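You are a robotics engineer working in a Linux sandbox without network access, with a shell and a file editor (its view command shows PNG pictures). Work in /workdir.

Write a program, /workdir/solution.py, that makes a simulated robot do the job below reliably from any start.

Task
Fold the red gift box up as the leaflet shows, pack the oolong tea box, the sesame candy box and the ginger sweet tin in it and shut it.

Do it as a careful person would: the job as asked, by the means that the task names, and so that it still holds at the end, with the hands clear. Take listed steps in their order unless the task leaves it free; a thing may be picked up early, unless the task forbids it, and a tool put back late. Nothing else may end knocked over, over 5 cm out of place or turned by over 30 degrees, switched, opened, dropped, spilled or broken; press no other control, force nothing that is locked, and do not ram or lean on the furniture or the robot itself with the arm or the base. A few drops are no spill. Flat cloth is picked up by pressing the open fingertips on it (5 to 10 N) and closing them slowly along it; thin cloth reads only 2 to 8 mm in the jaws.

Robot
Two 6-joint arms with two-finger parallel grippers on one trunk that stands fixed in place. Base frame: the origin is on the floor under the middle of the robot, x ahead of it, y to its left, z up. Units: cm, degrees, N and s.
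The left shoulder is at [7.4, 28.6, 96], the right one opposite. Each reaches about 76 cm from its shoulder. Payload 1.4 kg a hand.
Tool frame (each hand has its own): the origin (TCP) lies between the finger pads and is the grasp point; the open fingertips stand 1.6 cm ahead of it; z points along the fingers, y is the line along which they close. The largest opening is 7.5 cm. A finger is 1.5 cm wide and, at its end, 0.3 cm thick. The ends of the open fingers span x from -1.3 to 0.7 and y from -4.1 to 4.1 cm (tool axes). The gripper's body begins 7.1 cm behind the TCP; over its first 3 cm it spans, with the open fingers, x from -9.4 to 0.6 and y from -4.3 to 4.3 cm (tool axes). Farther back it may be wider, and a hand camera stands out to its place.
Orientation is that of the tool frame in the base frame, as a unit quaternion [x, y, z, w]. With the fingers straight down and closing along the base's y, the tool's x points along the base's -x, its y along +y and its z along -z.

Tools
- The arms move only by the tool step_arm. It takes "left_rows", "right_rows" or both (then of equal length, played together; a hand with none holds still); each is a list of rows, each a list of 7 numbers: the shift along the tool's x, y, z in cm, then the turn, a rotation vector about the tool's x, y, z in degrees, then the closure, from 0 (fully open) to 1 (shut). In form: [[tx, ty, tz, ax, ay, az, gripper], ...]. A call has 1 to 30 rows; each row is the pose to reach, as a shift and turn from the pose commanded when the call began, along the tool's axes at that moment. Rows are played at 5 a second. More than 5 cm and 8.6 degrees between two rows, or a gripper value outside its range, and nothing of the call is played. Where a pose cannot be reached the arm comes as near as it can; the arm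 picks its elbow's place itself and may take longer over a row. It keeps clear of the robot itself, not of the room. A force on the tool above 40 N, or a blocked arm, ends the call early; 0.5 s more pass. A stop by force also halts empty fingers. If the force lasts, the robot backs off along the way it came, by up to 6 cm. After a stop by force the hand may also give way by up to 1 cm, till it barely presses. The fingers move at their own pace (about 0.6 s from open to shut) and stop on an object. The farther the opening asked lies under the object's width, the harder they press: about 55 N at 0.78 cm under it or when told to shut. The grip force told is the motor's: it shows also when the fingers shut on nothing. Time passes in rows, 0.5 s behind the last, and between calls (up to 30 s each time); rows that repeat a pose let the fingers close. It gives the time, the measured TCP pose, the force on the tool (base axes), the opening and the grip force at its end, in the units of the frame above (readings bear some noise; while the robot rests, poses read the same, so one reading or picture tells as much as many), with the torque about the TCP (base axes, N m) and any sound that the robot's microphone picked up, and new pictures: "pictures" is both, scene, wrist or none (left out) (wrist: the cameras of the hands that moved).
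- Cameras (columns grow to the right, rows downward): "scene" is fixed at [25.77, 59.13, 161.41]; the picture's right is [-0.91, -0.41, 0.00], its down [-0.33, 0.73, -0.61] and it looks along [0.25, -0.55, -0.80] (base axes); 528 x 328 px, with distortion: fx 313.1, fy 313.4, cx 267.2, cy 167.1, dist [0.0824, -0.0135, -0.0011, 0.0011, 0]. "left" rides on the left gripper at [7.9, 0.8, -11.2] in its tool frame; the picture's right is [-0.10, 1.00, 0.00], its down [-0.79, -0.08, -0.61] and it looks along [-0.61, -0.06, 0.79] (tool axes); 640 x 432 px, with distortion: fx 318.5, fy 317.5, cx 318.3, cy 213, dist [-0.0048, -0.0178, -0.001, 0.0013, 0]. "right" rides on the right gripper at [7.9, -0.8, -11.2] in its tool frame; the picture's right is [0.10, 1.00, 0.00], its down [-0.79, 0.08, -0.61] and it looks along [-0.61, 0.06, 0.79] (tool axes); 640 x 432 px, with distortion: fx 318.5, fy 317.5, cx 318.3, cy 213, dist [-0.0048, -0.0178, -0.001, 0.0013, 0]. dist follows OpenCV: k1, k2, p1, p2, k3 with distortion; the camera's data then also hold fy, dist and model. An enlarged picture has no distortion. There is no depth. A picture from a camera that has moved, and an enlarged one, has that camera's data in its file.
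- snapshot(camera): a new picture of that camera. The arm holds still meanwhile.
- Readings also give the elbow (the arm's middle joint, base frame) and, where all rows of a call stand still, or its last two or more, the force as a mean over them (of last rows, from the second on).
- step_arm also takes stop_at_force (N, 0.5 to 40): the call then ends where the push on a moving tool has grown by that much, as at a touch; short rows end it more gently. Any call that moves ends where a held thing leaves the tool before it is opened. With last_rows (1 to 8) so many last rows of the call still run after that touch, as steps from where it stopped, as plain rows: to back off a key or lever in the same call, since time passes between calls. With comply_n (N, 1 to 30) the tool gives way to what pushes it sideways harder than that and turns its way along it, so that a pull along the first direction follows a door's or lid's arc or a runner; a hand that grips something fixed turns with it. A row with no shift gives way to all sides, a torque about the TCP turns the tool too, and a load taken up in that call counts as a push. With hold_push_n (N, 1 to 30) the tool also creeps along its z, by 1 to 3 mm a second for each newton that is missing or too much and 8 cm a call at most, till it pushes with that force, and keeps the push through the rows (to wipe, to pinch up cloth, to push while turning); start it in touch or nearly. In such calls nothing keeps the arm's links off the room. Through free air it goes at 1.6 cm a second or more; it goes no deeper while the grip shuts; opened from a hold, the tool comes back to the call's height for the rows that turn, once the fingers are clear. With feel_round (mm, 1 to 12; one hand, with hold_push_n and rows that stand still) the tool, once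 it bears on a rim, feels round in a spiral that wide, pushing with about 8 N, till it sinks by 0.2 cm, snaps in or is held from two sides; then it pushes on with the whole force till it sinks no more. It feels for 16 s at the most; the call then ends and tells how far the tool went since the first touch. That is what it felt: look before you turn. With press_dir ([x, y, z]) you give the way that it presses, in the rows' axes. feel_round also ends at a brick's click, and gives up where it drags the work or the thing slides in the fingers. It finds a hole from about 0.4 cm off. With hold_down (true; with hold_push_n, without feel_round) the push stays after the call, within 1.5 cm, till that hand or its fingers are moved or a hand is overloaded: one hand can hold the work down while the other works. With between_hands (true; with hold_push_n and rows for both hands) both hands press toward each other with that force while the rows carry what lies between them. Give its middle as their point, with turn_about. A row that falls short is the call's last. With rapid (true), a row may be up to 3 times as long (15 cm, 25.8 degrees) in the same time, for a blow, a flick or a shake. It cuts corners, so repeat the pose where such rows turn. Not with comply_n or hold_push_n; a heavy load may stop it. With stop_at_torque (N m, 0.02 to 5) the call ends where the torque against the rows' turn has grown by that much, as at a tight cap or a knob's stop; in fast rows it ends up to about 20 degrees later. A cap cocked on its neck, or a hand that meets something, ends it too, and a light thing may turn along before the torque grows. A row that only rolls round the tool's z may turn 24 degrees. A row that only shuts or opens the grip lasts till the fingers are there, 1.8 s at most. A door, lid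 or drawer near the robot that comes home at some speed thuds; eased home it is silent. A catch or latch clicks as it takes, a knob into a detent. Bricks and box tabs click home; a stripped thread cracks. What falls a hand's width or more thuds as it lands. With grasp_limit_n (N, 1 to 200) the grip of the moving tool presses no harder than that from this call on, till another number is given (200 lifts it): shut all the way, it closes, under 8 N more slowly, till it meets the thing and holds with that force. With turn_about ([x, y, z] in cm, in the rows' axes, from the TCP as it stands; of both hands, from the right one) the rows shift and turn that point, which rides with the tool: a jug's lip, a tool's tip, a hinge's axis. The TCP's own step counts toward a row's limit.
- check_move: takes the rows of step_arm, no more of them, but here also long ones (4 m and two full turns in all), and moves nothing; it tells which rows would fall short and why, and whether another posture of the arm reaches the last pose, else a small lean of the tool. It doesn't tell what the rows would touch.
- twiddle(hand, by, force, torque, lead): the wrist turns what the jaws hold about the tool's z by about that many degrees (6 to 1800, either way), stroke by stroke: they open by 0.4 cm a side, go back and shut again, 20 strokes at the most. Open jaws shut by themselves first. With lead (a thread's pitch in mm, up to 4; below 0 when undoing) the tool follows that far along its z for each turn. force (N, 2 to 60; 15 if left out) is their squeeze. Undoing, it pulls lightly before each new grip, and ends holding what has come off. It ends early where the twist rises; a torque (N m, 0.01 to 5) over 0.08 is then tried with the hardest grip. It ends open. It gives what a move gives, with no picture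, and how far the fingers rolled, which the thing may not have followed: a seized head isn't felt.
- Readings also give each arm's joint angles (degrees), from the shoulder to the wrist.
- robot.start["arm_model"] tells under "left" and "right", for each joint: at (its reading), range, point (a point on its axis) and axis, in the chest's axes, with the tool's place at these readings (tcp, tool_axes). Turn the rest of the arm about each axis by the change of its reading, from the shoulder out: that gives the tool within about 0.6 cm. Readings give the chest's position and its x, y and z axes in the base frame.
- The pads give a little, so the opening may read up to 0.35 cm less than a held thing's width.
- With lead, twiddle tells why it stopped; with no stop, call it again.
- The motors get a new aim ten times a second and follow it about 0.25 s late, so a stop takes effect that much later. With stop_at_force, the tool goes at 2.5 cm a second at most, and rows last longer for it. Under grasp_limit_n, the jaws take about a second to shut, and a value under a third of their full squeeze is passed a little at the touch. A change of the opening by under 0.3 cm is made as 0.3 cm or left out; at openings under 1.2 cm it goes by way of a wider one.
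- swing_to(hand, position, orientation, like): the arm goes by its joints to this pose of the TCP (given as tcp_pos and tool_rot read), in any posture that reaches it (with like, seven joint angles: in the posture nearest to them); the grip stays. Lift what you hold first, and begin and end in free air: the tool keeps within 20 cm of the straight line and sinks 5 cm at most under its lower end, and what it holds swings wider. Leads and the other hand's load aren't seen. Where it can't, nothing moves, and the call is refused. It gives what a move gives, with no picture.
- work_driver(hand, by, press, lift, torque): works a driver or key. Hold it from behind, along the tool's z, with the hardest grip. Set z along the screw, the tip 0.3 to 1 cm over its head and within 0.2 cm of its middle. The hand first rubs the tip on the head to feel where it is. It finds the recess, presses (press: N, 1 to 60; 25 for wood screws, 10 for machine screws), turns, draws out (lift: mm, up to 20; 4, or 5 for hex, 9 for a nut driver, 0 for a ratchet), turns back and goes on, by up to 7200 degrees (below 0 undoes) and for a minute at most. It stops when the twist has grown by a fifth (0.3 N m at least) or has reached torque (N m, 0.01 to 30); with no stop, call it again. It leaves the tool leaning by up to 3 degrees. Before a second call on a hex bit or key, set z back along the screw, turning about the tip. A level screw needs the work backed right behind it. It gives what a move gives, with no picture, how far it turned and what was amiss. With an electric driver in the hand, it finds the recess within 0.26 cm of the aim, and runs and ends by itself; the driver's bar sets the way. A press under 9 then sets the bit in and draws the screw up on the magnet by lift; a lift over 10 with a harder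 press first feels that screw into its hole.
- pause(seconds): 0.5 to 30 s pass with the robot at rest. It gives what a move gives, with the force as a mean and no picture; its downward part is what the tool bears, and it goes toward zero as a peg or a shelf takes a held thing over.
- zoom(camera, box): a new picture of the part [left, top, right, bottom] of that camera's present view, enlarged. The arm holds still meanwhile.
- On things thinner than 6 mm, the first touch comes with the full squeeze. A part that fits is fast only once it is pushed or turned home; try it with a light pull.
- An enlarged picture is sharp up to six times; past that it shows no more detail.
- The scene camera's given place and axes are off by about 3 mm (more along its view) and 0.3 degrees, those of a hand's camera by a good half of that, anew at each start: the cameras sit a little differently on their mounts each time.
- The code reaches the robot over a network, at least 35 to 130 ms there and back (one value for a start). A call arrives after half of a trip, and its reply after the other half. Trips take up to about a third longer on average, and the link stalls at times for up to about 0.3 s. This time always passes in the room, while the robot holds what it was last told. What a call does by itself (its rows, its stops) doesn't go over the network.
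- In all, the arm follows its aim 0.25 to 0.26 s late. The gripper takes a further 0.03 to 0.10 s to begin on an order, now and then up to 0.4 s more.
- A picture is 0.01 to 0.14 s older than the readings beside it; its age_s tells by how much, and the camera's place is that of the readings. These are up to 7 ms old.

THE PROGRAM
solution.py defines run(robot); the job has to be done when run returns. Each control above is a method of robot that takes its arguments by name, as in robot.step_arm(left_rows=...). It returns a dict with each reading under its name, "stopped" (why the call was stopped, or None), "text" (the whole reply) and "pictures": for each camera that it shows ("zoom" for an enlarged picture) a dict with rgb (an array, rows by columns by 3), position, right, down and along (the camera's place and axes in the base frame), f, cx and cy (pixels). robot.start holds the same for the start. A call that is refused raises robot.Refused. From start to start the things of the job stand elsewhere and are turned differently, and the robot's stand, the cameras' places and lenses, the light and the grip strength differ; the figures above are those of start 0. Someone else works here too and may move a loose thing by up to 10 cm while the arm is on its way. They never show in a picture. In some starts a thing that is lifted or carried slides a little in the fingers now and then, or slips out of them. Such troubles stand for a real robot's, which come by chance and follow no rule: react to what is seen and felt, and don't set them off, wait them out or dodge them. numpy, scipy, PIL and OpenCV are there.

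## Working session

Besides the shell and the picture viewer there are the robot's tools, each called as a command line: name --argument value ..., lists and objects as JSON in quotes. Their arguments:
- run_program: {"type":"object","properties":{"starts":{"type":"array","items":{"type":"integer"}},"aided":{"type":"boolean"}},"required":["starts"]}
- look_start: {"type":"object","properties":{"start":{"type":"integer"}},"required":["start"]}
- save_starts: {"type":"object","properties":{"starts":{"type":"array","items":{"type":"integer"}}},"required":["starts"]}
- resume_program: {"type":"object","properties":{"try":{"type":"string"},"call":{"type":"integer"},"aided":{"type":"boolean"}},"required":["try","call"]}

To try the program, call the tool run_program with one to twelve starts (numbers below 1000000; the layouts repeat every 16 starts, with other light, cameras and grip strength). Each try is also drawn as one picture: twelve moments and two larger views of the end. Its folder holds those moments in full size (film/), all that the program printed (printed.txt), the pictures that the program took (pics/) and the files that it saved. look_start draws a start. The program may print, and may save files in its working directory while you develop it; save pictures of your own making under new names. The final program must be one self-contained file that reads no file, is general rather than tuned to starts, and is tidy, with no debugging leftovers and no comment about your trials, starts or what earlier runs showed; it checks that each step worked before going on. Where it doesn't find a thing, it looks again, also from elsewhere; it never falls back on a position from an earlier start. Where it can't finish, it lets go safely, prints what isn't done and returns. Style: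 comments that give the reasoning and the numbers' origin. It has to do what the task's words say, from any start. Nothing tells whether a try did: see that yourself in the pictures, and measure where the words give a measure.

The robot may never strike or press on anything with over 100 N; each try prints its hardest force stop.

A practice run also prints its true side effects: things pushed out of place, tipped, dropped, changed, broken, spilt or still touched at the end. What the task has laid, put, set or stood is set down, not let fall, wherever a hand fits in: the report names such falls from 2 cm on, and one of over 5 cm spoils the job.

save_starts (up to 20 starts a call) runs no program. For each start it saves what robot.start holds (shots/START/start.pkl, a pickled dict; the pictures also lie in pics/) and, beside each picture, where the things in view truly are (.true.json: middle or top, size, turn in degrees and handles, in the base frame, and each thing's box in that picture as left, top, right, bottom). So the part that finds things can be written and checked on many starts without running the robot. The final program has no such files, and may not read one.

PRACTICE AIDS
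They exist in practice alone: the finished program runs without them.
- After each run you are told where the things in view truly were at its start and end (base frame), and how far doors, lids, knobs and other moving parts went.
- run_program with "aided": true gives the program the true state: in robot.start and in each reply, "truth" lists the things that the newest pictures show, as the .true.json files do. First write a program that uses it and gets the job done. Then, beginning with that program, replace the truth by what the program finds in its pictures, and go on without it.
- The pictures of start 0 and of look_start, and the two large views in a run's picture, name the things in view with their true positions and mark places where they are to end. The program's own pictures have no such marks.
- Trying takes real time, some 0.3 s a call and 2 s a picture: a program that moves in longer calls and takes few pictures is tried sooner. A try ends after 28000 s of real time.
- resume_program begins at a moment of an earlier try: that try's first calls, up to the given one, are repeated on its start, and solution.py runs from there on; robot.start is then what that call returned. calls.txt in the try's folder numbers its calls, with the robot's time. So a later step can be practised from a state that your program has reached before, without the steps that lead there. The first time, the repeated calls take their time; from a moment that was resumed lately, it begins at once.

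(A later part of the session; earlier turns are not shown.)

```bash
cd /workdir && cat s5_fold.py
```

```text
# ------------------------------------------------------------------------ moving the box about

def way_to(b, goal, holder_gap=lambda place: 9):
    """Places by which the box gets to the goal; to turn it may have to draw away from the tray."""
    start = b.box.place

    def gap(place):
        return min(b.clearance(Box(place, b.box.angles)), holder_gap(place))

    def tightest(way):
        legs = zip([start] + way, way)
        return min(gap(p) for a, c in legs for p in np.linspace(a, c, int(np.abs((c - a) / (3, 3, 8)).max()) + 2))

    enough = min(2.5, gap(start), gap(goal)) - .3
    ways = [[goal]]
    for dy in (0, 3, 6, 9, 12):
        for x in (start[0], goal[0], goal[0] + 2, goal[0] - 4):
            y = max(start[1], goal[1]) + dy
            ways.append([vec(x, y, start[2]), vec(x, y, goal[2]), goal])
    gaps = []
    for way in ways:
        gaps.append(tightest(way))
        if gaps[-1] >= enough:
            break
    return ways[np.argmax(gaps)]


def drag_goal(hand, xy, height, force=None):
    """A shut hand over a point of the table, tilted outward as far as the reach needs."""
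    x, y = xy - BASE[hand]
    heading = np.degrees(np.arctan2(y, x))
    R = aimed(heading, ramp(np.hypot(x, y), (36, 0), (61, 35)), heading + 180)
    return Goal(vec(*xy, TABLE + 2 * HALF_CARD + height) - R @ TIP, R, 1, force)


def drag_tracks(b, goal):
    """For each hand the track of a spot of the blank, for as much of the way as both can reach."""
    spots = np.array([(x, y) for x in range(-22, 23, 2) for y in range(-11, 30, 2)
                      if abs(x) < 8.5 or abs(y) < 4.5 and abs(x) > 11
                      or abs(x) < 14.5 and (8 < abs(y) < 12 or 18 < y < 22)])
    start, off_middle = b.box.place, .02 * np.abs(spots).sum(1)
    for share in (1, .7, .5, .35, .2):
        way = (goal - start) * share
        places = np.linspace(start, start + way, int(max(abs(way[2]) / 5, np.hypot(*way[:2]) / 2)) + 2)
        tracks = np.array([spots @ rot_z(p[2])[:2, :2].T + p[:2] for p in places])
        far = {h: np.linalg.norm(tracks - BASE[h], axis=2).max(0) for h in END}
        on_table = tracks[..., 0].min(0) > max(28, b.edge + 2)
        apart = (tracks[:, :, None, 1] - tracks[:, None, :, 1]).min(0)
        strain = {h: np.where(on_table & (far[h] < 56), np.maximum(far[h] - 42, 0) + off_middle, np.inf) for h in END}
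        cost = strain['left'][:, None] + strain['right'] + np.where(apart > 17, np.maximum(26 - apart, 0), np.inf)
        if np.isfinite(cost.min()):
            left, right = np.unravel_index(cost.argmin(), cost.shape)
            return {'left': tracks[:, left], 'right': tracks[:, right]}
    raise Stuck('the blank lies out of reach')


def drag(b, goal):
    """Slide and turn the flat blank with a fingertip of each hand pressed on it with 6 N."""
    tracks = drag_tracks(b, goal)

    def both(spot, *levels):
        return {h: [drag_goal(h, tracks[h][spot], z, vec(0, 0, -press)) for z, press in levels] for h in END}

    def pulled(h, i):
        step = tracks[h][i] - tracks[h][i - 1]      # the table's friction takes about 0.45 of the press
        return drag_goal(h, tracks[h][i], .2, vec(*2.7 * step / max(np.linalg.norm(step), .3), -6))

    b.go({h: b.route(h, b.ends(h, over[0]), 1) for h, over in both(0, (4, 0)).items()})
    b.go(both(0, (.2, 0), (.2, 6)), speed=1.5)
    b.go({h: [pulled(h, i) for i in range(1, len(tracks[h]))] for h in END}, speed=4)
    b.go(both(-1, (.2, 3), (1, 0), (8, 0)))


def lay_out(b):
    """Bring the blank before the robot with its lid to the left, so that each hand has a wall."""
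    survey(b)
    goal = b.best_place((45, 13, 0), long_wall_keys(b))
    for _ in range(16):
        if np.abs((goal - b.box.place) / (1.2, 1.2, 3.5)).max() < 1:
            break
        way = way_to(b, goal)
        aim = next((p for p in way if np.abs((p - b.box.place) / (2.5, 2.5, 9)).max() > 1), goal)
        drag(b, aim)
        find_blank(b)
    if np.abs((goal - b.box.place) / (3, 3, 9)).max() > 1:
        raise Stuck('the blank does not follow the fingers')
    b.park('left', 'right')


class Grip:
    """One hand's pinch on the front wall, by which the box is carried and held down."""

    def __init__(self, b, hand, wide):
        self.b, self.hand, self.wide = b, hand, wide
        self.angle = min(90, b.angle('front wall'))
        b.approach(hand, lambda: Grip.pose(b.box, hand, wide, self.angle, 12, .4))
        self.box = b.box.copy()
        b.move(hand, self.at(self.angle, 9, .4), self.at(self.angle, closure=.4), speed=2)
        b.move(hand, self.at(self.angle), self.at(self.angle), grasp_limit_n=45)

    @staticmethod
    def pose(box, hand, wide, angle=90, radius=4.8, closure=1, press=0, lift=0):
        """The hand leans toward its own end of the box; `wide` leaves the room over the box free."""
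        s = END[hand]
        x, lean = (4.5, 47) if wide else (6.5, 34) if hand == 'left' else (5.5, 25)
        R = box.R @ rot_x(90 - angle) @ rot_y(s * lean) @ aimed(0, 0, 90 - 90 * s)
        place = vec(s * x, -DEPTH - radius * cos(angle), HALF_CARD + lift + radius * sin(angle))
        return Goal(box.origin + box.R @ place, R, closure, vec(0, 0, -press) if press else None)

    def at(self, *how, **more):
        return Grip.pose(self.box, self.hand, self.wide, *how, **more)

    def holds(self):
        """Card between the pads reads 0.2 cm, and the box has to be where the hand took it."""
        slip = (self.b.box.place - self.box.place) / (2, 2, 7)
        return .08 < self.b.width(self.hand) < .8 and np.abs(slip).max() < 1

    def carry(self, goal):
        b, arm = self.b, self.b.arm[self.hand]

        def holder_gap(place):
            pose = Grip.pose(Box(place), self.hand, self.wide, self.angle)
            q, miss = arm.solve(pose.p, pose.R)
            return min(arm.slack(q) / 3 - 2 * miss, trunk_gap(arm.spheres(q, 1)) + 1.5)

        slip, goals = self.box.place - b.box.place, []
        for place in way_to(b, goal, holder_gap):
            start = self.box.place
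            for self.box.place in np.linspace(start, place + slip, int(np.abs((place - start) / (2, 2, 5)).max()) + 2)[1:]:
                goals.append(self.at(self.angle, lift=.15))
        b.relax(self.hand)
        b.move(self.hand, *goals, speed=1.5, turn=4)
        b.box.place = np.array(goal, float)

    def press(self, angle, force=13):
        """Hold the box down, with the front wall at this angle."""
        self.b.move(self.hand, self.at(angle, press=force), speed=1)
        self.angle = self.b.box.angles['front wall'] = angle

    def stand(self):
        """Bring the front wall exactly upright."""
        self.b.track(self.hand, self.at(max(self.angle, 86), press=5), self.at(90, press=5), speed=1)
        self.press(90, 14)

    def release(self):
        b, hand = self.b, self.hand
        b.track(hand, self.at(max(self.angle, 86), press=5), self.at(89, press=5), speed=1)
        b.relax(hand)
        b.move(hand, self.at(89))
        b.move(hand, self.at(89, closure=.4), self.at(89, closure=.4))
        b.move(hand, self.at(87, 12, .4), speed=2)


def let_go(b):
    if b.grip:
        grip, b.grip = b.grip, None
        grip.release()
        b.park(grip.hand)


def hold(b, hand, place=None, angle=90.5, wide=False):
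    """Have the box held down by this hand, at the given place or where it is."""
    if b.grip and (b.grip.hand, b.grip.wide) != (hand, wide):
        let_go(b)
    for _ in range(4):
        b.grip = b.grip or Grip(b, hand, wide)
        if b.grip.holds():
            far = place is not None and np.abs((place - b.box.place) / (1, 1, 3)).max() > 1
            if far:
                b.grip.carry(place)
            b.grip.press(angle)
            b.see(moved=3 if far else 1)
            if b.grip.holds():
                return
        let_go(b)
        b.see(hand, guess={'front wall': (88, 8)}, moved=5)
    raise Stuck('the front wall slips out of the fingers')


# -------------------------------------------------------------------- the front and back walls

LINE = -5       # X at which the hands lift these walls: holder and lifter in line, or the blank turns


def attempt(b, hand, action, *arguments):
    """Do one try of something; if the hand is stopped by force, draw it back and tell so."""
    try:
        return action(b, *arguments)
    except Bumped:
        b.back_off(hand)
        b.see(hand, moved=3)
        return False


def lift_front(b):
    """Give the front wall a first bend, so that a fingertip can get under it.

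    Nothing slides under flat card. So the inner pad of an open finger is pressed against the cut
    edge and takes it up by friction, while the left hand holds the floor down.
    """
    holder, ahead = aimed(280, 40, 180), vec(0, 1, 0)
    b.travel('left', b.at((LINE, 6, 6), holder, 1))
    b.approach('right', lambda: b.at((LINE, -14, 6), aimed(90, 6, 180), 0))
    b.look('left')
    b.move('left', b.at((LINE, 3.5, 2), holder), b.at((LINE, 3.5, .3), holder), speed=2)
    b.move('left', b.at((LINE, 3.5, .3), holder, force=(0, -3, -22)), speed=1)

    def pad(y, z, force=None, closure=0):
        return b.at((LINE, y, z), R, closure, finger(R, ahead, closure), force)

    def pad_now():
        return b.tip('right', finger(R, ahead))

    # Each try leaves a little more set; a steeper hand then gets further under the edge.
    for tilt, push, down in ((8, 12, 6), (15, 12, 6), (28, 10, 4), (28, 9, 4)):
        R = aimed(90, tilt, 180)
        b.move('right', pad(-15, 2), pad(-14.2, .1), pad(-14.2, .1, (0, 0, -3)), speed=1)
        b.look('right')
        z0 = pad_now()[2]
        b.move('right', pad(-13.2, z0, (0, 5, -3)), pad(-13.2, z0, (0, push + 2, -down)), speed=.6)
        b.look('right')
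        y0 = pad_now()[1]
        for arc in ((0, 3, 6, 9, 12), (15, 18), (21,), (24,), (27,), (30,), (35,), (42,), (49,), (56,)):
            b.move('right', *[pad(y0 + 6.8 - 6.8 * cos(a), z0 + 6.8 * sin(a),
                                  rot_x(-a) @ (0, push * min(1, (70 - a) / 40), min(5, a / 3))) for a in arc], speed=.3)
            if pad_now()[2] > 3.8 or pad_now()[1] > y0 + 3:
                break
        if pad_now()[2] > 3.7 and pad_now()[1] < y0 + 3.5:
            break
        b.move('right', pad(-15, pad_now()[2]), pad(-16, 3), speed=1)
    R = aimed(90, 30, 180)
    b.move('right', pad(-11.5, 3.5, (0, 4, 1)), pad(-9.5, 3.8, (0, 5, 1)), speed=1)
    b.move('right', pad(-13, 2.5), pad(-18, 2.5), pad(-17, 2, closure=1), pad(-17, 1.5, closure=1), speed=1)
    b.move('left', b.at((LINE, 3.5, .4), holder), b.at((LINE, 5, 3), holder), speed=1.5)
    b.see('right', guess={'front wall': (14, 10)})


def on_wall(b, wall, angle, push=0, drag_down=0, radius=5.4):
    """A shut fingertip on the outer face of the front or the back wall."""
    if wall == 'front wall':
        s, x, R = -1, -3, aimed(72, ramp(angle, (30, 48), (70, 35)), 190)
    else:
        s, x, R = 1, LINE, rot_y(-10) @ aimed(280, ramp(angle, (60, 58), (90, 45), (125, 30)), 190)
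    force = (0, -s * (push * sin(angle) * (1 if push < 8 else .8) + drag_down * cos(angle)),
             push * cos(angle) - drag_down * sin(angle))
    return b.at(b.box.point(wall, (x, s * (DEPTH + radius), -.45), {wall: angle}), R, 1, force=force)


def overfold_wall(b, hand, wall, target):
    """Press a wall down to the target. From 134 on its flat ears bear on the side walls and have
    to be bent back, which takes 17 to 29 N."""
    ears = [f'{side} {wall.split()[0]} ear' for side in END]

    def measure():
        b.see(hand, guess={wall: (max(b.angle(wall), 143), 6), **dict.fromkeys(ears, (-22, 12))})
        return b.angle(wall)

    b.relax(hand)
    for push in range(17, 32, 3):
        b.move(hand, on_wall(b, wall, target - 2, push), speed=1)
        b.wait(1)
        if measure() >= target - .5:
            break
    b.wait(10)
    if measure() >= target + 2:
        b.move(hand, on_wall(b, wall, target - 2, push - 4), speed=1)
    b.wait(20)
    b.move(hand, on_wall(b, wall, target - 4, 6), *[on_wall(b, wall, a) for a in np.arange(target - 8, 70, -10)], speed=1.5)
    return {wall: (88, 12), **dict.fromkeys(ears, (-20, 10))}


def fold_front(b, target):
    wall, holder, start = 'front wall', aimed(277, 48, 180), b.angle('front wall')
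    b.travel('left', b.at((-3, 5.5, 2.5), holder, 1))
    b.look('left')
    b.move('left', b.at((-3, 5.5, .3), holder), b.at((-3, 5.5, .3), holder, force=(0, -3, -18)), speed=1.5)
    before = max(8, start - 15)
    b.travel('right', on_wall(b, wall, before, radius=9), wanted=.8)
    b.look('right')
    b.move('right', on_wall(b, wall, before, radius=5.8))
    b.track('right', *[on_wall(b, wall, a, 6) for a in np.arange(start, 138, 12)], speed=1.5)
    guess = overfold_wall(b, 'right', wall, target)
    b.move('right', on_wall(b, wall, 60, radius=12))
    b.move('left', b.at((-3, 5.5, .5), holder), b.at((-3, 12, 6), holder), speed=2)
    b.see('right', guess=guess, moved=2)


def front_wall(b):
    target = 146
    for _ in range(5):
        if b.angle('front wall') < 7:
            attempt(b, 'right', lift_front)
        if b.angle('front wall') >= 7:
            attempt(b, 'right', fold_front, target)
        if b.angle('front wall') >= 80:
            return
        target += 3 * (b.angle('front wall') > 60)
    raise Stuck('the front wall does not stay up')


FLOOR_HOLDER = rot_y(-18) @ aimed(90, 27, 180)      # the right hand, reaching over the front wall
BACKSTOP = aimed(88, 52, 180)


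def hold_floor(b):
    b.approach('right', lambda: b.at((LINE, -3, 11), FLOOR_HOLDER, 1))
    b.move('right', *[b.at((LINE, y, z), FLOOR_HOLDER) for y, z in ((0, 7), (.4, 2), (.2, .3))], speed=2)
    b.move('right', b.at((LINE, .2, .3), FLOOR_HOLDER, force=(0, 2, -20)), speed=1)


def leave_floor(b):
    b.move('right', *[b.at((LINE, y, z), FLOOR_HOLDER) for y, z in ((.2, .6), (-.8, 5), (-3, 10))], speed=2)


def lift_lid(b, push):
    """Take the far edge of the tuck flap up by friction, as with the front wall."""
    R, back = aimed(270, 10, 180), vec(0, -1, 0)
    point = finger(R, back)

    def pad(y, z, force=None):
        return b.at((LINE, y, z), R, 0, point, force)

    def on_edge(a, force):
        give = min(1, a / 16)       # the two outer creases give a little under the pull
        edge = b.box.point('tuck flap', (0, 32, -HALF_CARD), {'back wall': a, 'lid': 13 * give, 'tuck flap': 4 * give})
        inward = (vec(0, DEPTH, 0) - edge) / np.linalg.norm(vec(0, DEPTH, 0) - edge)
        turned = rot_y(-.6 * min(a, 25)) @ aimed(270, ramp(a, (0, 10), (20, 18)), 180)
        return b.at(edge + inward * min(a / 100, .2) + (LINE, 0, z0), turned, 0, point,
                    force * inward + min(1.5, a / 4) * vec(0, -sin(a), cos(a)))

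    b.travel('left', pad(30, 10))
    b.look('left')
    b.move('left', pad(33.2, 2), pad(33, .1), pad(33, .1, (0, 0, -3)), speed=1.5)
    b.look('left')
    z0 = b.tip('left', point)[2]
    b.move('left', pad(32, z0, (0, -4, -3)), pad(32, z0, (0, -1 - push, -3)), speed=.6)
< truncated lines 338-499 >
...e, {name: angle}))


def fold_ears(b, hand):
    """The back ear goes first: the folded front ear would be in the hand's way."""
    def back(angle, *how, **more):
        return on_ear(b, hand, 'back', angle, *how, **more)

    def front(angle, *how, **more):
        return on_ear(b, hand, 'front', angle, *how, **more)

    fold_flap(b, hand, hand + ' back ear', back,
              lambda a: [back(a - 18, radius=8.5), back(a - 24, radius=7), back(a - 28)], ['back wall'])
    fold_flap(b, hand, hand + ' front ear', front,
              lambda a: [front(a - 15, back=6), front(a - 19, back=3), front(a - 20)], [])


def on_wing(b, hand, angle, push=0, back=0, radius=None, lid=None):
    """The lid gives as the wing is pushed: first forward, then back."""
    s, name = END[hand], hand + ' lid wing'
    R = aimed(90 + s * ramp(angle, (0, 88 if s > 0 else 76), (50, 72), (100, 40)), 65, 270 - s * ramp(angle, (60, 0), (90, 30)))
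    lid = b.angle('lid') if lid is None else lid
    angles = {name: angle, 'lid': lid + ramp(angle, (0, 0), (20, 5), (80, 0), (150, -8))}
    radius = radius or ramp(angle, (0, 4.7), (50, 3.9), (100, 4), (140, 4.3))
    place = b.box.point(name, (s * (9.18 + radius), 18.1, -.6), angles) - back * R[:, 2]
    return b.at(place, R, 1, force=3 * push * b.box.normal(name, angles))


def fold_wing(b, hand):
    def wing(angle, *how, **more):
        return on_wing(b, hand, angle, *how, lid=lid, **more)

    keys = [(hand, on_wing(b, hand, a, radius=r)) for a, r in ((-10, 8.5), (60, 4), (150, 4))]
    keys += [(h, Grip.pose(b.box, h, True)) for h in END]
    hold(b, OTHER[hand], b.best_place((42.5, 12, -91), keys), wide=True)
    lid = b.angle('lid')
    fold_flap(b, hand, hand + ' lid wing', wing,
              lambda a: [wing(a - 10, radius=8.5), wing(a - 14, radius=7), wing(a - 20)], ['lid'])
    b.park(hand)


# ----------------------------------------------------------------------------------- side walls

def lift_side(b, hand, push):
    """Take the inner wall's edge up by friction and bend it to 98, of which about 45 stay."""
    s = END[hand]
    R = aimed(90 + 90 * s, 10, 270)
    point = finger(R, (-s, 0, 0))

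    def pad(x, z, inward=0, up=0):
        return b.at((s * x, -2, z), R, 0, point, (-s * inward, 0, up))

    def on_edge(a, force):
        inward = vec(-s * cos(a), 0, -sin(a))
        turned = rot_x(min(a / 2, 24)) @ aimed(90 + 90 * s, ramp(a, (0, 10), (50, 15), (95, 0)), 270)
        return b.at(vec(s * 17.45, -2, z0) - ramp(a, (45, 7), (85, 6.2)) * inward, turned, 0, point,
                    force * inward + min(3, a / 5) * vec(-s * sin(a), 0, cos(a)))

    b.approach(hand, lambda: pad(26, 7))
    b.move(hand, pad(25.8, 2), pad(25.6, .1), pad(25.6, .1, 0, -3), speed=1.5)
    b.look(hand)
    z0 = b.tip(hand, point)[2]
    b.move(hand, pad(24.55, z0, 4, -3), pad(24.55, z0, push, -3), speed=.6)
    b.look(hand)
    b.move(hand, *[on_edge(a, push) for a in (0, 2, 4, 7, 10, 15)], speed=.4)
    for a in (20, 25, 30, 35, 40, 45, 52, 59, 66, 74, 82, 90, 98):
        b.track(hand, on_edge(a, ramp(a, (45, push - 1), (80, 2))), speed=.6, free=a < 70 or None)
    b.wait(8)
    b.relax(hand)
    b.move(hand, on_edge(80, 0), on_edge(60, 0), pad(25, 6), pad(26, 9), speed=1.5)
    b.see(hand, guess=dict(zip(side_hinges(hand), ((0, 2), (10, 3), (35, 20)))))


def stand_back_wall(b, hand):
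    """Folding the ears has pushed the back wall outward; push it upright again by the lid's wing."""
    s, start = END[hand], b.angle('back wall')
    R = aimed(90 + s * 50, 45, 270 + s * 30)

    def behind(angle, away=0, push=0):
        place = b.box.point(hand + ' lid wing', (s * 13, 20.5, -.8), {'back wall': angle})
        return b.at(place + (s * away, 0, away / 2), R, 1, force=(0, -push, 0))

    b.approach(hand, lambda: behind(start - 8, 5))
    b.move(hand, behind(start - 8), speed=2)
    b.track(hand, *[behind(a, push=1.5) for a in (start, (start + 88) / 2, 88, 91)], speed=1)
    b.relax(hand)
    b.move(hand, behind(86), behind(78), behind(78, 5), speed=1.5)
    b.see(hand, guess={'back wall': (88, 4), 'lid': (b.angle('lid'), 3)})


def on_side(b, hand, outer, top, inner, radius=4.1, closure=1, back=0):
    """The outer finger's pad on the outer face of the inner wall."""
    s, hinges, turned = END[hand], side_hinges(hand), outer + top + inner
    tilt = ramp(turned, (35, 58), (75, 50), (105, 35), (140, 20), (175, 0), (230, -5))
    R = rot_x(ramp(turned, (40, 15), (140, 33), (240, 38))) @ aimed(90 + 90 * s, tilt, 270)
    flat = (s * (17.8 + radius), ramp(turned, (150, -2), (240, -.5)), -.25 - back)
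    place = np.maximum(b.box.point(hinges[2], flat, zip(hinges, (outer, top, inner))), (-99, -99, .7))
    return b.at(place, R, closure, finger(R, (s, 0, 0), closure))


def roll_side(b, hand):
    """Raise the outer wall and roll the inner wall over the ears into the box.

    The inner wall is folded first, so that its far corner passes under the lid's wing.
    """
    hinges = side_hinges(hand)
    start = [b.angle(name) for name in hinges]

    def side(*how, **more):
        return on_side(b, hand, *how, **more)

    b.approach(hand, lambda: side(*start, 8, back=3))
    b.track(hand, side(*start, 6, back=2.2), side(*start, 4.2, back=1.2), side(*start, back=-.05), speed=1.5)
    way = [(2, 5, 52), (5, 7, 64), (9, 9, 76), (15, 10, 86), (26, 10, 90), (38, 10, 91)]
    way = [angles for angles in way if sum(angles) > sum(start) + 8] + [(50, 10, 92)]
    b.track(hand, *[side(*angles) for angles in way], speed=1.5)
    b.move(hand, *[side(50, 10, 92, closure=c) for c in (.8, .6, .4, .2, 0)], speed=1)
    b.track(hand, *[side(*angles, closure=0) for angles in ((62, 10, 92), (74, 10, 92), (86, 10, 94))], speed=1.5)
    b.see(hand, guess=dict(zip(hinges, ((88, 25), (15, 5), (90, 15)))))
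    if b.angle(hinges[0]) < 60:
        return False
    if b.grip.angle < 90:
        b.grip.stand()
    b.track(hand, *[side(90, 11, inner, closure=0) for inner in (104, 116, 128, 136)], speed=.7, turn=4)
    return True


def on_hem(b, hand, x, y, z, lean, width, press=0):
    """Jaws astride the side wall, leaning so far that the root of the fingers bears on its top."""
    goal = b.at((END[hand] * x, y, z), rot_x(lean) @ aimed(0, 0, 270), closure_for(width), force=(0, 0, -press))
    goal.on = vec(.6, 0, -6)
    return goal


def click_side(b, hand):
    """Squeeze the doubled wall together and press it down till its tabs click into the floor."""
    heard = ''
    for width, outside, y, z, lean in ((5.5, 12.5, .5, 3.7, 42), (3.6, 10.6, 1.8, 3.7, 47), (2.2, 10.6, 2.6, 3.5, 50)):
        b.track(hand, *[on_hem(b, hand, outside - width / 2, y, z, lean, width)] * 2, speed=.7, grasp_limit_n=40)
    b.relax(hand)
    for _ in range(4):      # a harder squeeze would clamp the inner wall to the ears
        heard += b.move(hand, *[on_hem(b, hand, 9.9, 2.6, 3.3, 50, 0)] * 8, grasp_limit_n=9)
        if b.width(hand) < 1.1:
            break
    for press, width in ((15, 0), (22, 0), (27, 0), (27, 1.25), (31, 1.25), (35, 1.25)):
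        seated = 'click' in heard       # one more push after the click takes the top down flat
        try:
            heard += b.move(hand, *[on_hem(b, hand, 9.9, 2.6, 2, 50, 1.25 if seated else width, press)] * 8, speed=1)
        except Bumped as stop:
            heard += str(stop)
            break
        if seated:
            break
    b.move(hand, on_hem(b, hand, 10, 2.6, 2.5, 50, b.width(hand)), speed=.7)
    b.move(hand, *[on_hem(b, hand, 10, 2.6, 3, 50, 3.5)] * 3, grasp_limit_n=40)
    b.move(hand, on_hem(b, hand, 10, -4, 12, 40, 3.5))
    return 'click' in heard


def side_keys(b, hand):
    s = END[hand]
    R = aimed(90 + 90 * s, 10, 270)
    goals = [on_ear(b, hand, 'back', -40, radius=8.5), on_ear(b, hand, 'back', 150), on_ear(b, hand, 'front', 150),
             b.at((s * 26, -2, 1), R, 0, finger(R, (-s, 0, 0))), on_side(b, hand, 0, 10, 35, 8, back=3),
             on_side(b, hand, 90, 11, 120, closure=0), on_hem(b, hand, 9.9, 2.6, 2, 50, 1)]
    return [(hand, goal) for goal in goals] + [(h, Grip.pose(b.box, h, False)) for h in END if h != hand]


RIGHT_PLACE = (44, 22, -88)     # the box's right end and flat side wall lie before the right arm
LEFT_PLACE = (44.5, 12.5, -90)


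def end_ears(b, hand):
    """While the first ears are folded the front wall leans outward, to give the hand room."""
    usual, angle = (RIGHT_PLACE, 81) if hand == 'right' else (LEFT_PLACE, 90.5)
    place = b.best_place(usual, side_keys(b, hand))
    if b.grip:
        hold(b, b.grip.hand, place)
    hold(b, OTHER[hand], place, angle)
    fold_ears(b, hand)


def end_wall(b, hand):
    hinges = side_hinges(hand)
    if hand == 'right':
        b.grip.press(85)
    for push in (9, 10, 11, 9):
        if b.angle(*hinges) < 24:
            attempt(b, hand, lift_side, hand, push)
        if b.angle(*hinges) < 24:
            continue
        if hand == 'right' and b.angle('back wall') < 87.5:
            attempt(b, hand, stand_back_wall, hand)
        if attempt(b, hand, roll_side, hand) and attempt(b, hand, click_side, hand):
            b.box.angles.update(dict.fromkeys(hinges + [hand + ' front ear', hand + ' back ear', 'back wall'], 90.))
            b.park(hand)
            return
        b.back_off(hand)
        b.see(hand, guess=dict(zip(hinges, ((35, 25), (22, 10), (65, 15)))))
    raise Stuck(f'the tabs of the {hand} wall do not click in')


# -------------------------------------------------------------------------------------- the lid

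def on_tuck(b, lid, tuck, radius=4.1, closure=1):
    """The left hand's pinch on the tuck flap; `lid` is the lid's angle to the table."""
    flat = (-4 - .7 * (radius - 4.1), TUCK_CREASE + radius, 0)
    place = b.box.point('tuck flap', flat, {'lid': lid - b.angle('back wall'), 'tuck flap': tuck})
    return b.at(place, rot_x(lid + tuck - 90) @ rot_y(-35) @ DOWN, closure, np.zeros(3))


def twist_tuck(b):
    lid, tuck = b.angle('back wall', 'lid'), b.angle('tuck flap')
    b.approach('left', lambda: on_tuck(b, lid, tuck, 11, .4))
    b.track('left', on_tuck(b, lid, tuck, 8.5, .4), on_tuck(b, lid, tuck, 4.1, .4), speed=2)
    b.move('left', *[on_tuck(b, lid, tuck)] * 2, grasp_limit_n=45)
    if b.width('left') > .08:
        way = ((94, 15), (89, 27), (84, 40), (78, 53), (72, 66), (66, 79), (61, 90), (56, 101))
        b.track('left', *[on_tuck(b, *angles) for angles in way if angles[1] > tuck + 5], speed=1.5)
        b.wait(25)
        b.relax('left')
        lid, tuck = 77, 58
        b.move('left', on_tuck(b, 64, 82), on_tuck(b, 72, 66), on_tuck(b, lid, tuck), speed=1.5)
    b.move('left', *[on_tuck(b, lid, tuck, closure=.55)] * 2)
    b.move('left', on_tuck(b, lid, tuck, 10, .55), speed=2)
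    b.see('left', guess={'lid': (lid - b.angle('back wall'), 8), 'tuck flap': (tuck, 15)})


def fold_tuck(b):
    """Fold the tuck flap while bending the lid back, which opens the box for packing. The flap is
    left springy (about 58): its push on the front wall is what will keep the lid shut."""
    hold(b, 'right', wide=True)
    for _ in range(4):
        attempt(b, 'left', twist_tuck)
        if b.angle('tuck flap') > 45 and b.angle('lid') < -4:
            b.park('left')
            return
    raise Stuck('the tuck flap does not stay folded')


def astride(b, lid, tuck, force=(0, 0), width=JAWS, back=0):
    """The left hand astride the tuck's crease, its front finger 3.7 cm down the flap's outer face."""
    R = rot_x(ramp(lid + tuck, (137, 17), (180, 6), (195, 0), (215, -9), (276, 48))) @ rot_y(-27) @ DOWN
    angles, closure = {'lid': lid - b.angle('back wall'), 'tuck flap': tuck}, closure_for(width)
    place = b.box.point('tuck flap', (0, TUCK_CREASE + 3.7, -.2 - back), angles)
    return b.at(place, R, closure, finger(R, (0, 1, 0), closure), (0, *force))


def on_lid(b, lid, press, tilt, width=JAWS, back=0):
    """The left hand's rear finger on the lid, near the tuck's crease."""
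    R, closure = rot_x(tilt) @ rot_y(-27) @ DOWN, closure_for(width)
    place = b.box.point('lid', (0, 23, -.2 - back), {'lid': lid - b.angle('back wall')})
    return b.at(place, R, closure, finger(R, (0, -1, 0), closure), (0, 0, -press))


def close_lid(b):
    """The flap only passes behind the front wall when it is folded beyond 105. So lid and flap are
    held as a V between the fingers, which also leaves no net push that would slide the box."""
    def pushing(lid, tuck, push, width=JAWS):
        return astride(b, lid, tuck, (-push * sin(lid + tuck), push * cos(lid + tuck)), width)

    lid, tuck = b.angle('back wall', 'lid'), b.angle('tuck flap')
    gain = ramp(lid, (80, 1), (130, 0))     # a lid that leans forward already has no room to follow
    b.approach('left', lambda: astride(b, lid, tuck, back=3))
    b.move('left', astride(b, lid, tuck, back=1), speed=2)
    way = zip((0, 1, 2, 5, 8, 10), (*np.linspace(tuck, 94, 4), 101, 106), (1, 3, 4, 5, 6, 6))
    b.track('left', *[pushing(lid + gain * more, t, push) for more, t, push in way], speed=1)
    b.move('left', *[pushing(lid + gain * 10, 106, 6, width) for width in (6.8, 6.1, 5.4, 4.7)], speed=1)
    way = ((13, 108, 4.4), (17, 112, 4.1), (21, 115, 4.1))
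    b.track('left', *[astride(b, lid + gain * more, t, (1, -6), width) for more, t, width in way], speed=1)
    way = [*np.arange(142, lid + gain * 21 + 2, -6)[::-1], 147]
    b.track('left', *[astride(b, a, 115, (0, ramp(a, (100, -6), (150, -4))), 4.1) for a in way], speed=1)
    b.see('left', guess={'lid': (50, 15), 'tuck flap': (122, 20)}, moved=2)
    if b.angle('tuck flap') > 104:
        b.track('left', *[astride(b, a, 115, (0, -4), 4.1) for a in (152, 156, 159)], speed=1)
        # Turning the hand upright about the rear fingertip lets the flap spring against the wall.
        b.move('left', *[on_lid(b, 160, 5, *how) for how in ((42, 4.4), (35, 4.9), (29, 5.8), (22, JAWS))], speed=1)
        way = ((164, 6), (169, 7), (174, 8), (179, 9), (181, 14))
        b.track('left', *[on_lid(b, a, press, ramp(a, (160, 22), (180, 10))) for a, press in way], speed=1, free=True)
        b.wait(30)      # the lid's crease sets while it is held down
        b.relax('left')
        b.move('left', *[on_lid(b, 178, 0, 10, back=back) for back in (0, 2, 8)], speed=1)
    else:
        p, R = b.pose('left')
        b.move('left', *[Goal(p, R, 0)] * 3)
        b.back_off('left', 10)
    b.see('left', guess={'lid': (88, 30), 'tuck flap': (90, 20)}, moved=2)


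def shut(b):
    keys = [('left', astride(b, *angles, back=back)) for *angles, back in ((79, 58, 3), (100, 115, 0), (159, 115, 0))]
    place = b.best_place((41, 11, -92), keys + [(h, Grip.pose(b.box, h, True)) for h in ('left',)])
    hold(b, 'left', place, wide=True)
    let_go(b)
    for _ in range(4):
        attempt(b, 'left', close_lid)
        if b.angle('lid') > 83:
            b.park('left')
            return
    raise Stuck('the lid does not stay shut')
```

```bash
cd /workdir && sed -n 335,502p s5_fold.py
```

```text
    b.look('left')
    z0 = b.tip('left', point)[2]
    b.move('left', pad(32, z0, (0, -4, -3)), pad(32, z0, (0, -1 - push, -3)), speed=.6)
    b.look('left')
    b.move('left', *[on_edge(a, push) for a in (0, 1, 2, 3, 5)], speed=.4)
    b.move('left', *[on_edge(a, push) for a in (8, 12, 16, 20, 24)], speed=1)
    b.wait(2)
    b.move('left', on_edge(16, 2), on_edge(8, 1), pad(35, 3), speed=1.5)
    b.see('left', guess={'back wall': (0, 2), 'lid': (7, 5), 'tuck flap': (1, 2)})


def on_page(b, angle, radius, closure=1, pull=0, lift=0):
    """The left hand's pinch on the tuck flap, in polar terms about the back wall's crease."""
    R = rot_x(max(angle + 4, 34) - 90) @ rot_y(-ramp(angle, (5, 35), (80, 30))) @ DOWN
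    return b.at(vec(-4, DEPTH + radius * cos(angle), HALF_CARD + radius * sin(angle)), R, closure, np.zeros(3),
                rot_x(angle) @ (0, pull, lift))


def turn_page(b):
    """Turn back wall, lid and tuck flap over like a page; a pull keeps the outer creases straight."""
    R = b.box.R.T @ on_page(b, 0, 0).R
    _, y, z = b.box.point('tuck flap', (0, 30, 0)) - (0, DEPTH, HALF_CARD)
    start, radius = max(12, np.degrees(np.arctan2(z, y))), np.hypot(y, z) + .7

    def under(y, z):
        return b.at((-3.4, y, z), R, .3, finger(R, (0, -1, 0), .3))

    if start < 15:
        edge = b.box.point('tuck flap', (0, 32, 0))[1]
        b.travel('left', under(edge + 2.5, 2), wanted=1)
        b.look('left')
        b.track('left', under(edge + 1.5, .8), under(edge - 2.2, .8), speed=1.5)
    else:
        b.approach('left', lambda: on_page(b, start, radius + 6, .3))
    b.move('left', on_page(b, start - 1, radius, .3), speed=1)
    b.move('left', *[on_page(b, start, radius, closure) for closure in (.6, 1, 1)], grasp_limit_n=40)
    if b.width('left') > .08:
        radius = np.hypot(*b.tip('left', np.zeros(3))[1:] - (DEPTH, HALF_CARD))
        for a in (16, 22, 28, 34, 40, 46, 56, 68, 80, 92, 100, 105):
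            if a > start:
                pull = ramp(a, (16, 3), (22, 7), (46, 7), (70, 3))
                b.track('left', on_page(b, a, radius, 1, pull, 1.5), speed=2, free=vec(0, cos(a), sin(a)))
        b.wait(20)
        b.relax('left')
        b.move('left', *[on_page(b, a, radius, 1, 1) for a in (95, 80, 68, 60)], speed=2)
        start = 60
    b.relax('left')
    b.move('left', on_page(b, start, radius, .3), on_page(b, start - 2, 31, .3), speed=2)
    if start == 60:
        b.see('left', guess={'back wall': (50, 20), 'lid': (9, 5), 'tuck flap': (4, 4)})
    else:
        b.see('left', guess={name: (b.angle(name), 5) for name in ('back wall', 'lid')})


def fold_back(b, target):
    """The right fingertip stands on the table before the front wall, to keep the box from sliding."""
    wall, start = 'back wall', b.angle('back wall')

    def outside(angle, by):
        return on_wall(b, wall, angle).shifted(b.box.R @ by)

    b.travel('left', outside(start - 14, (-2, 6, 3)))
    b.approach('right', lambda: b.at((LINE, -10, 3), BACKSTOP, 1))
    b.look('left')
    b.track('right', b.at((LINE, -8, 1.5), BACKSTOP), b.at((LINE, -7.3, .6), BACKSTOP), speed=1.5)
    b.move('right', b.at((LINE, -7.2, 0), BACKSTOP, force=(0, 1, -14)), speed=1)
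    b.move('left', on_wall(b, wall, start - 14), speed=2)
    angles = [*np.arange(start, 80, 8), *[a for a in (88, 100, 112, 124, 134) if a > start]]
    b.track('left', *[on_wall(b, wall, a, ramp(a - start, (0, 2), (35, 6)), min(ramp(a - start, (0, 2), (35, 7)), ramp(a, (85, 7), (130, 3))))
                      for a in angles], speed=1.5)
    guess = overfold_wall(b, 'left', wall, target)
    b.move('left', outside(70, (0, 6, 5)))
    b.relax('right')
    b.move('right', b.at((LINE, -7.5, .6), BACKSTOP), b.at((LINE, -12, 6), BACKSTOP))
    b.see('left', guess={**guess, 'lid': (10, 4)}, moved=2)


def back_wall(b):
    """It has to stay at 87 or more, or its ears will stand up in the way of the side walls' tops."""
    hold_floor(b)
    for push in (6, 7, 8, 6, 7):
        if b.box.point('tuck flap', (0, 32, 0))[2] < 1.4:
            attempt(b, 'left', lift_lid, push)
        if b.box.point('tuck flap', (0, 32, 0))[2] >= 1.4:
            attempt(b, 'left', turn_page)
        if b.angle('back wall') >= 35:
            break
    else:
        raise Stuck('the lid cannot be lifted')
    leave_floor(b)
    target = 149
    for _ in range(4):
        attempt(b, 'left', fold_back, target)
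        if b.angle('back wall') >= 86:
            break
        target += 3 * (b.angle('back wall') > 70)
    b.park('right', 'left')
    if b.angle('back wall') < 80:
        raise Stuck('the back wall does not stay up')


def long_wall_keys(b):
    low = aimed(90, 30, 180)
    return [('right', b.at((LINE, -18, 2), low, 0, finger(low, (0, 1, 0)))),
            ('right', on_wall(b, 'front wall', 8, radius=9)), ('right', on_wall(b, 'front wall', 148)),
            ('right', b.at((LINE, .2, .3), FLOOR_HOLDER, 1)), ('right', b.at((LINE, -10, 3), BACKSTOP, 1)),
            ('left', b.at((-3, 5.5, .3), aimed(277, 48, 180), 1)), ('left', on_page(b, 105, 24)),
            ('left', b.at((LINE, 37, 2), aimed(270, 10, 180), 0))]


# ---------------------------------------------------------------------------- ears and lid wings

def fold_flap(b, hand, flap, touch, entry, parents):
    """Push a flap round to 150 with a shut fingertip and hold it, till it stays at 90 by itself.

    touch(angle, push, back) is the fingertip on the flap, entry(angle) the way to it from outside.
    """
    def measure(angle, spread):
        b.see(hand, guess={flap: (angle, spread), **{name: (b.angle(name), 4) for name in parents}})
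        return b.angle(flap)

    def stroke(b, target):
        start, aim = b.angle(flap), 148
        b.approach(hand, lambda: entry(start)[0])
        b.move(hand, *entry(start)[1:], speed=2)
        b.track(hand, *[touch(a, 1, 0) for a in np.arange(aim, start - 8, -11)[::-1]], speed=1.5)
        reached = measure(140, 30)
        for _ in range(3):
            if not 100 < reached < target:
                break
            aim += min(15, target + 2 - reached)
            b.track(hand, touch(aim, 1, 0), speed=1)
            reached = measure(reached + 5, 8)
        b.relax(hand)
        if reached > 100:
            b.wait(25)
            b.move(hand, *[touch(a, 0, 0) for a in (*np.arange(aim - 12, 60, -12), 60)], speed=1.5)
            aim = 60
        b.move(hand, touch(aim, 0, 7))
        measure(88 if reached > 100 else reached, 15)
        return reached > 100

    target = 149
    for _ in range(5):
        if b.angle(flap) >= 86.5:
            return
        target += 3 * attempt(b, hand, stroke, target)
    if b.angle(flap) < 85:
        raise Stuck(f'the {flap} does not stay folded')


def on_ear(b, hand, which, angle, push=0, back=0, radius=None):
    """The back ear is pushed with the hand low and its finger plates turned down, under the wing."""
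    s, name = END[hand], f'{hand} {which} ear'
    if which == 'front':
        R = aimed(90 + s * ramp(angle, (20, 55), (100, 80 if s > 0 else 64)), 34, 270 + 70 * s)
        radius, y = radius or ramp(angle, (20, 5), (70, 4.5)), -DEPTH - 4.2
    else:
        R = aimed(90 + s * ramp(angle, (30, 73), (80, 48), (143, 20)), ramp(angle, (-20, 54), (15, 62), (143, 60)),
                  270 - s * ramp(angle, (0, 5), (45, 30)))
        # Drawing the tip toward the crease on the way keeps the wall from tipping inward.
        radius = radius or ramp(angle, (0, 4.6), (35, 4.9), (90, 3.6), (125, 4.4))
        y = DEPTH + ramp(angle, (70, 3), (120, 4))
    place = b.box.point(name, (s * (10 + radius), y, -.6), {name: angle}) - back * R[:, 2]
    return b.at(place, R, 1, force=2 * push * b.box.normal(name, {name: angle}))


def fold_ears(b, hand):
```

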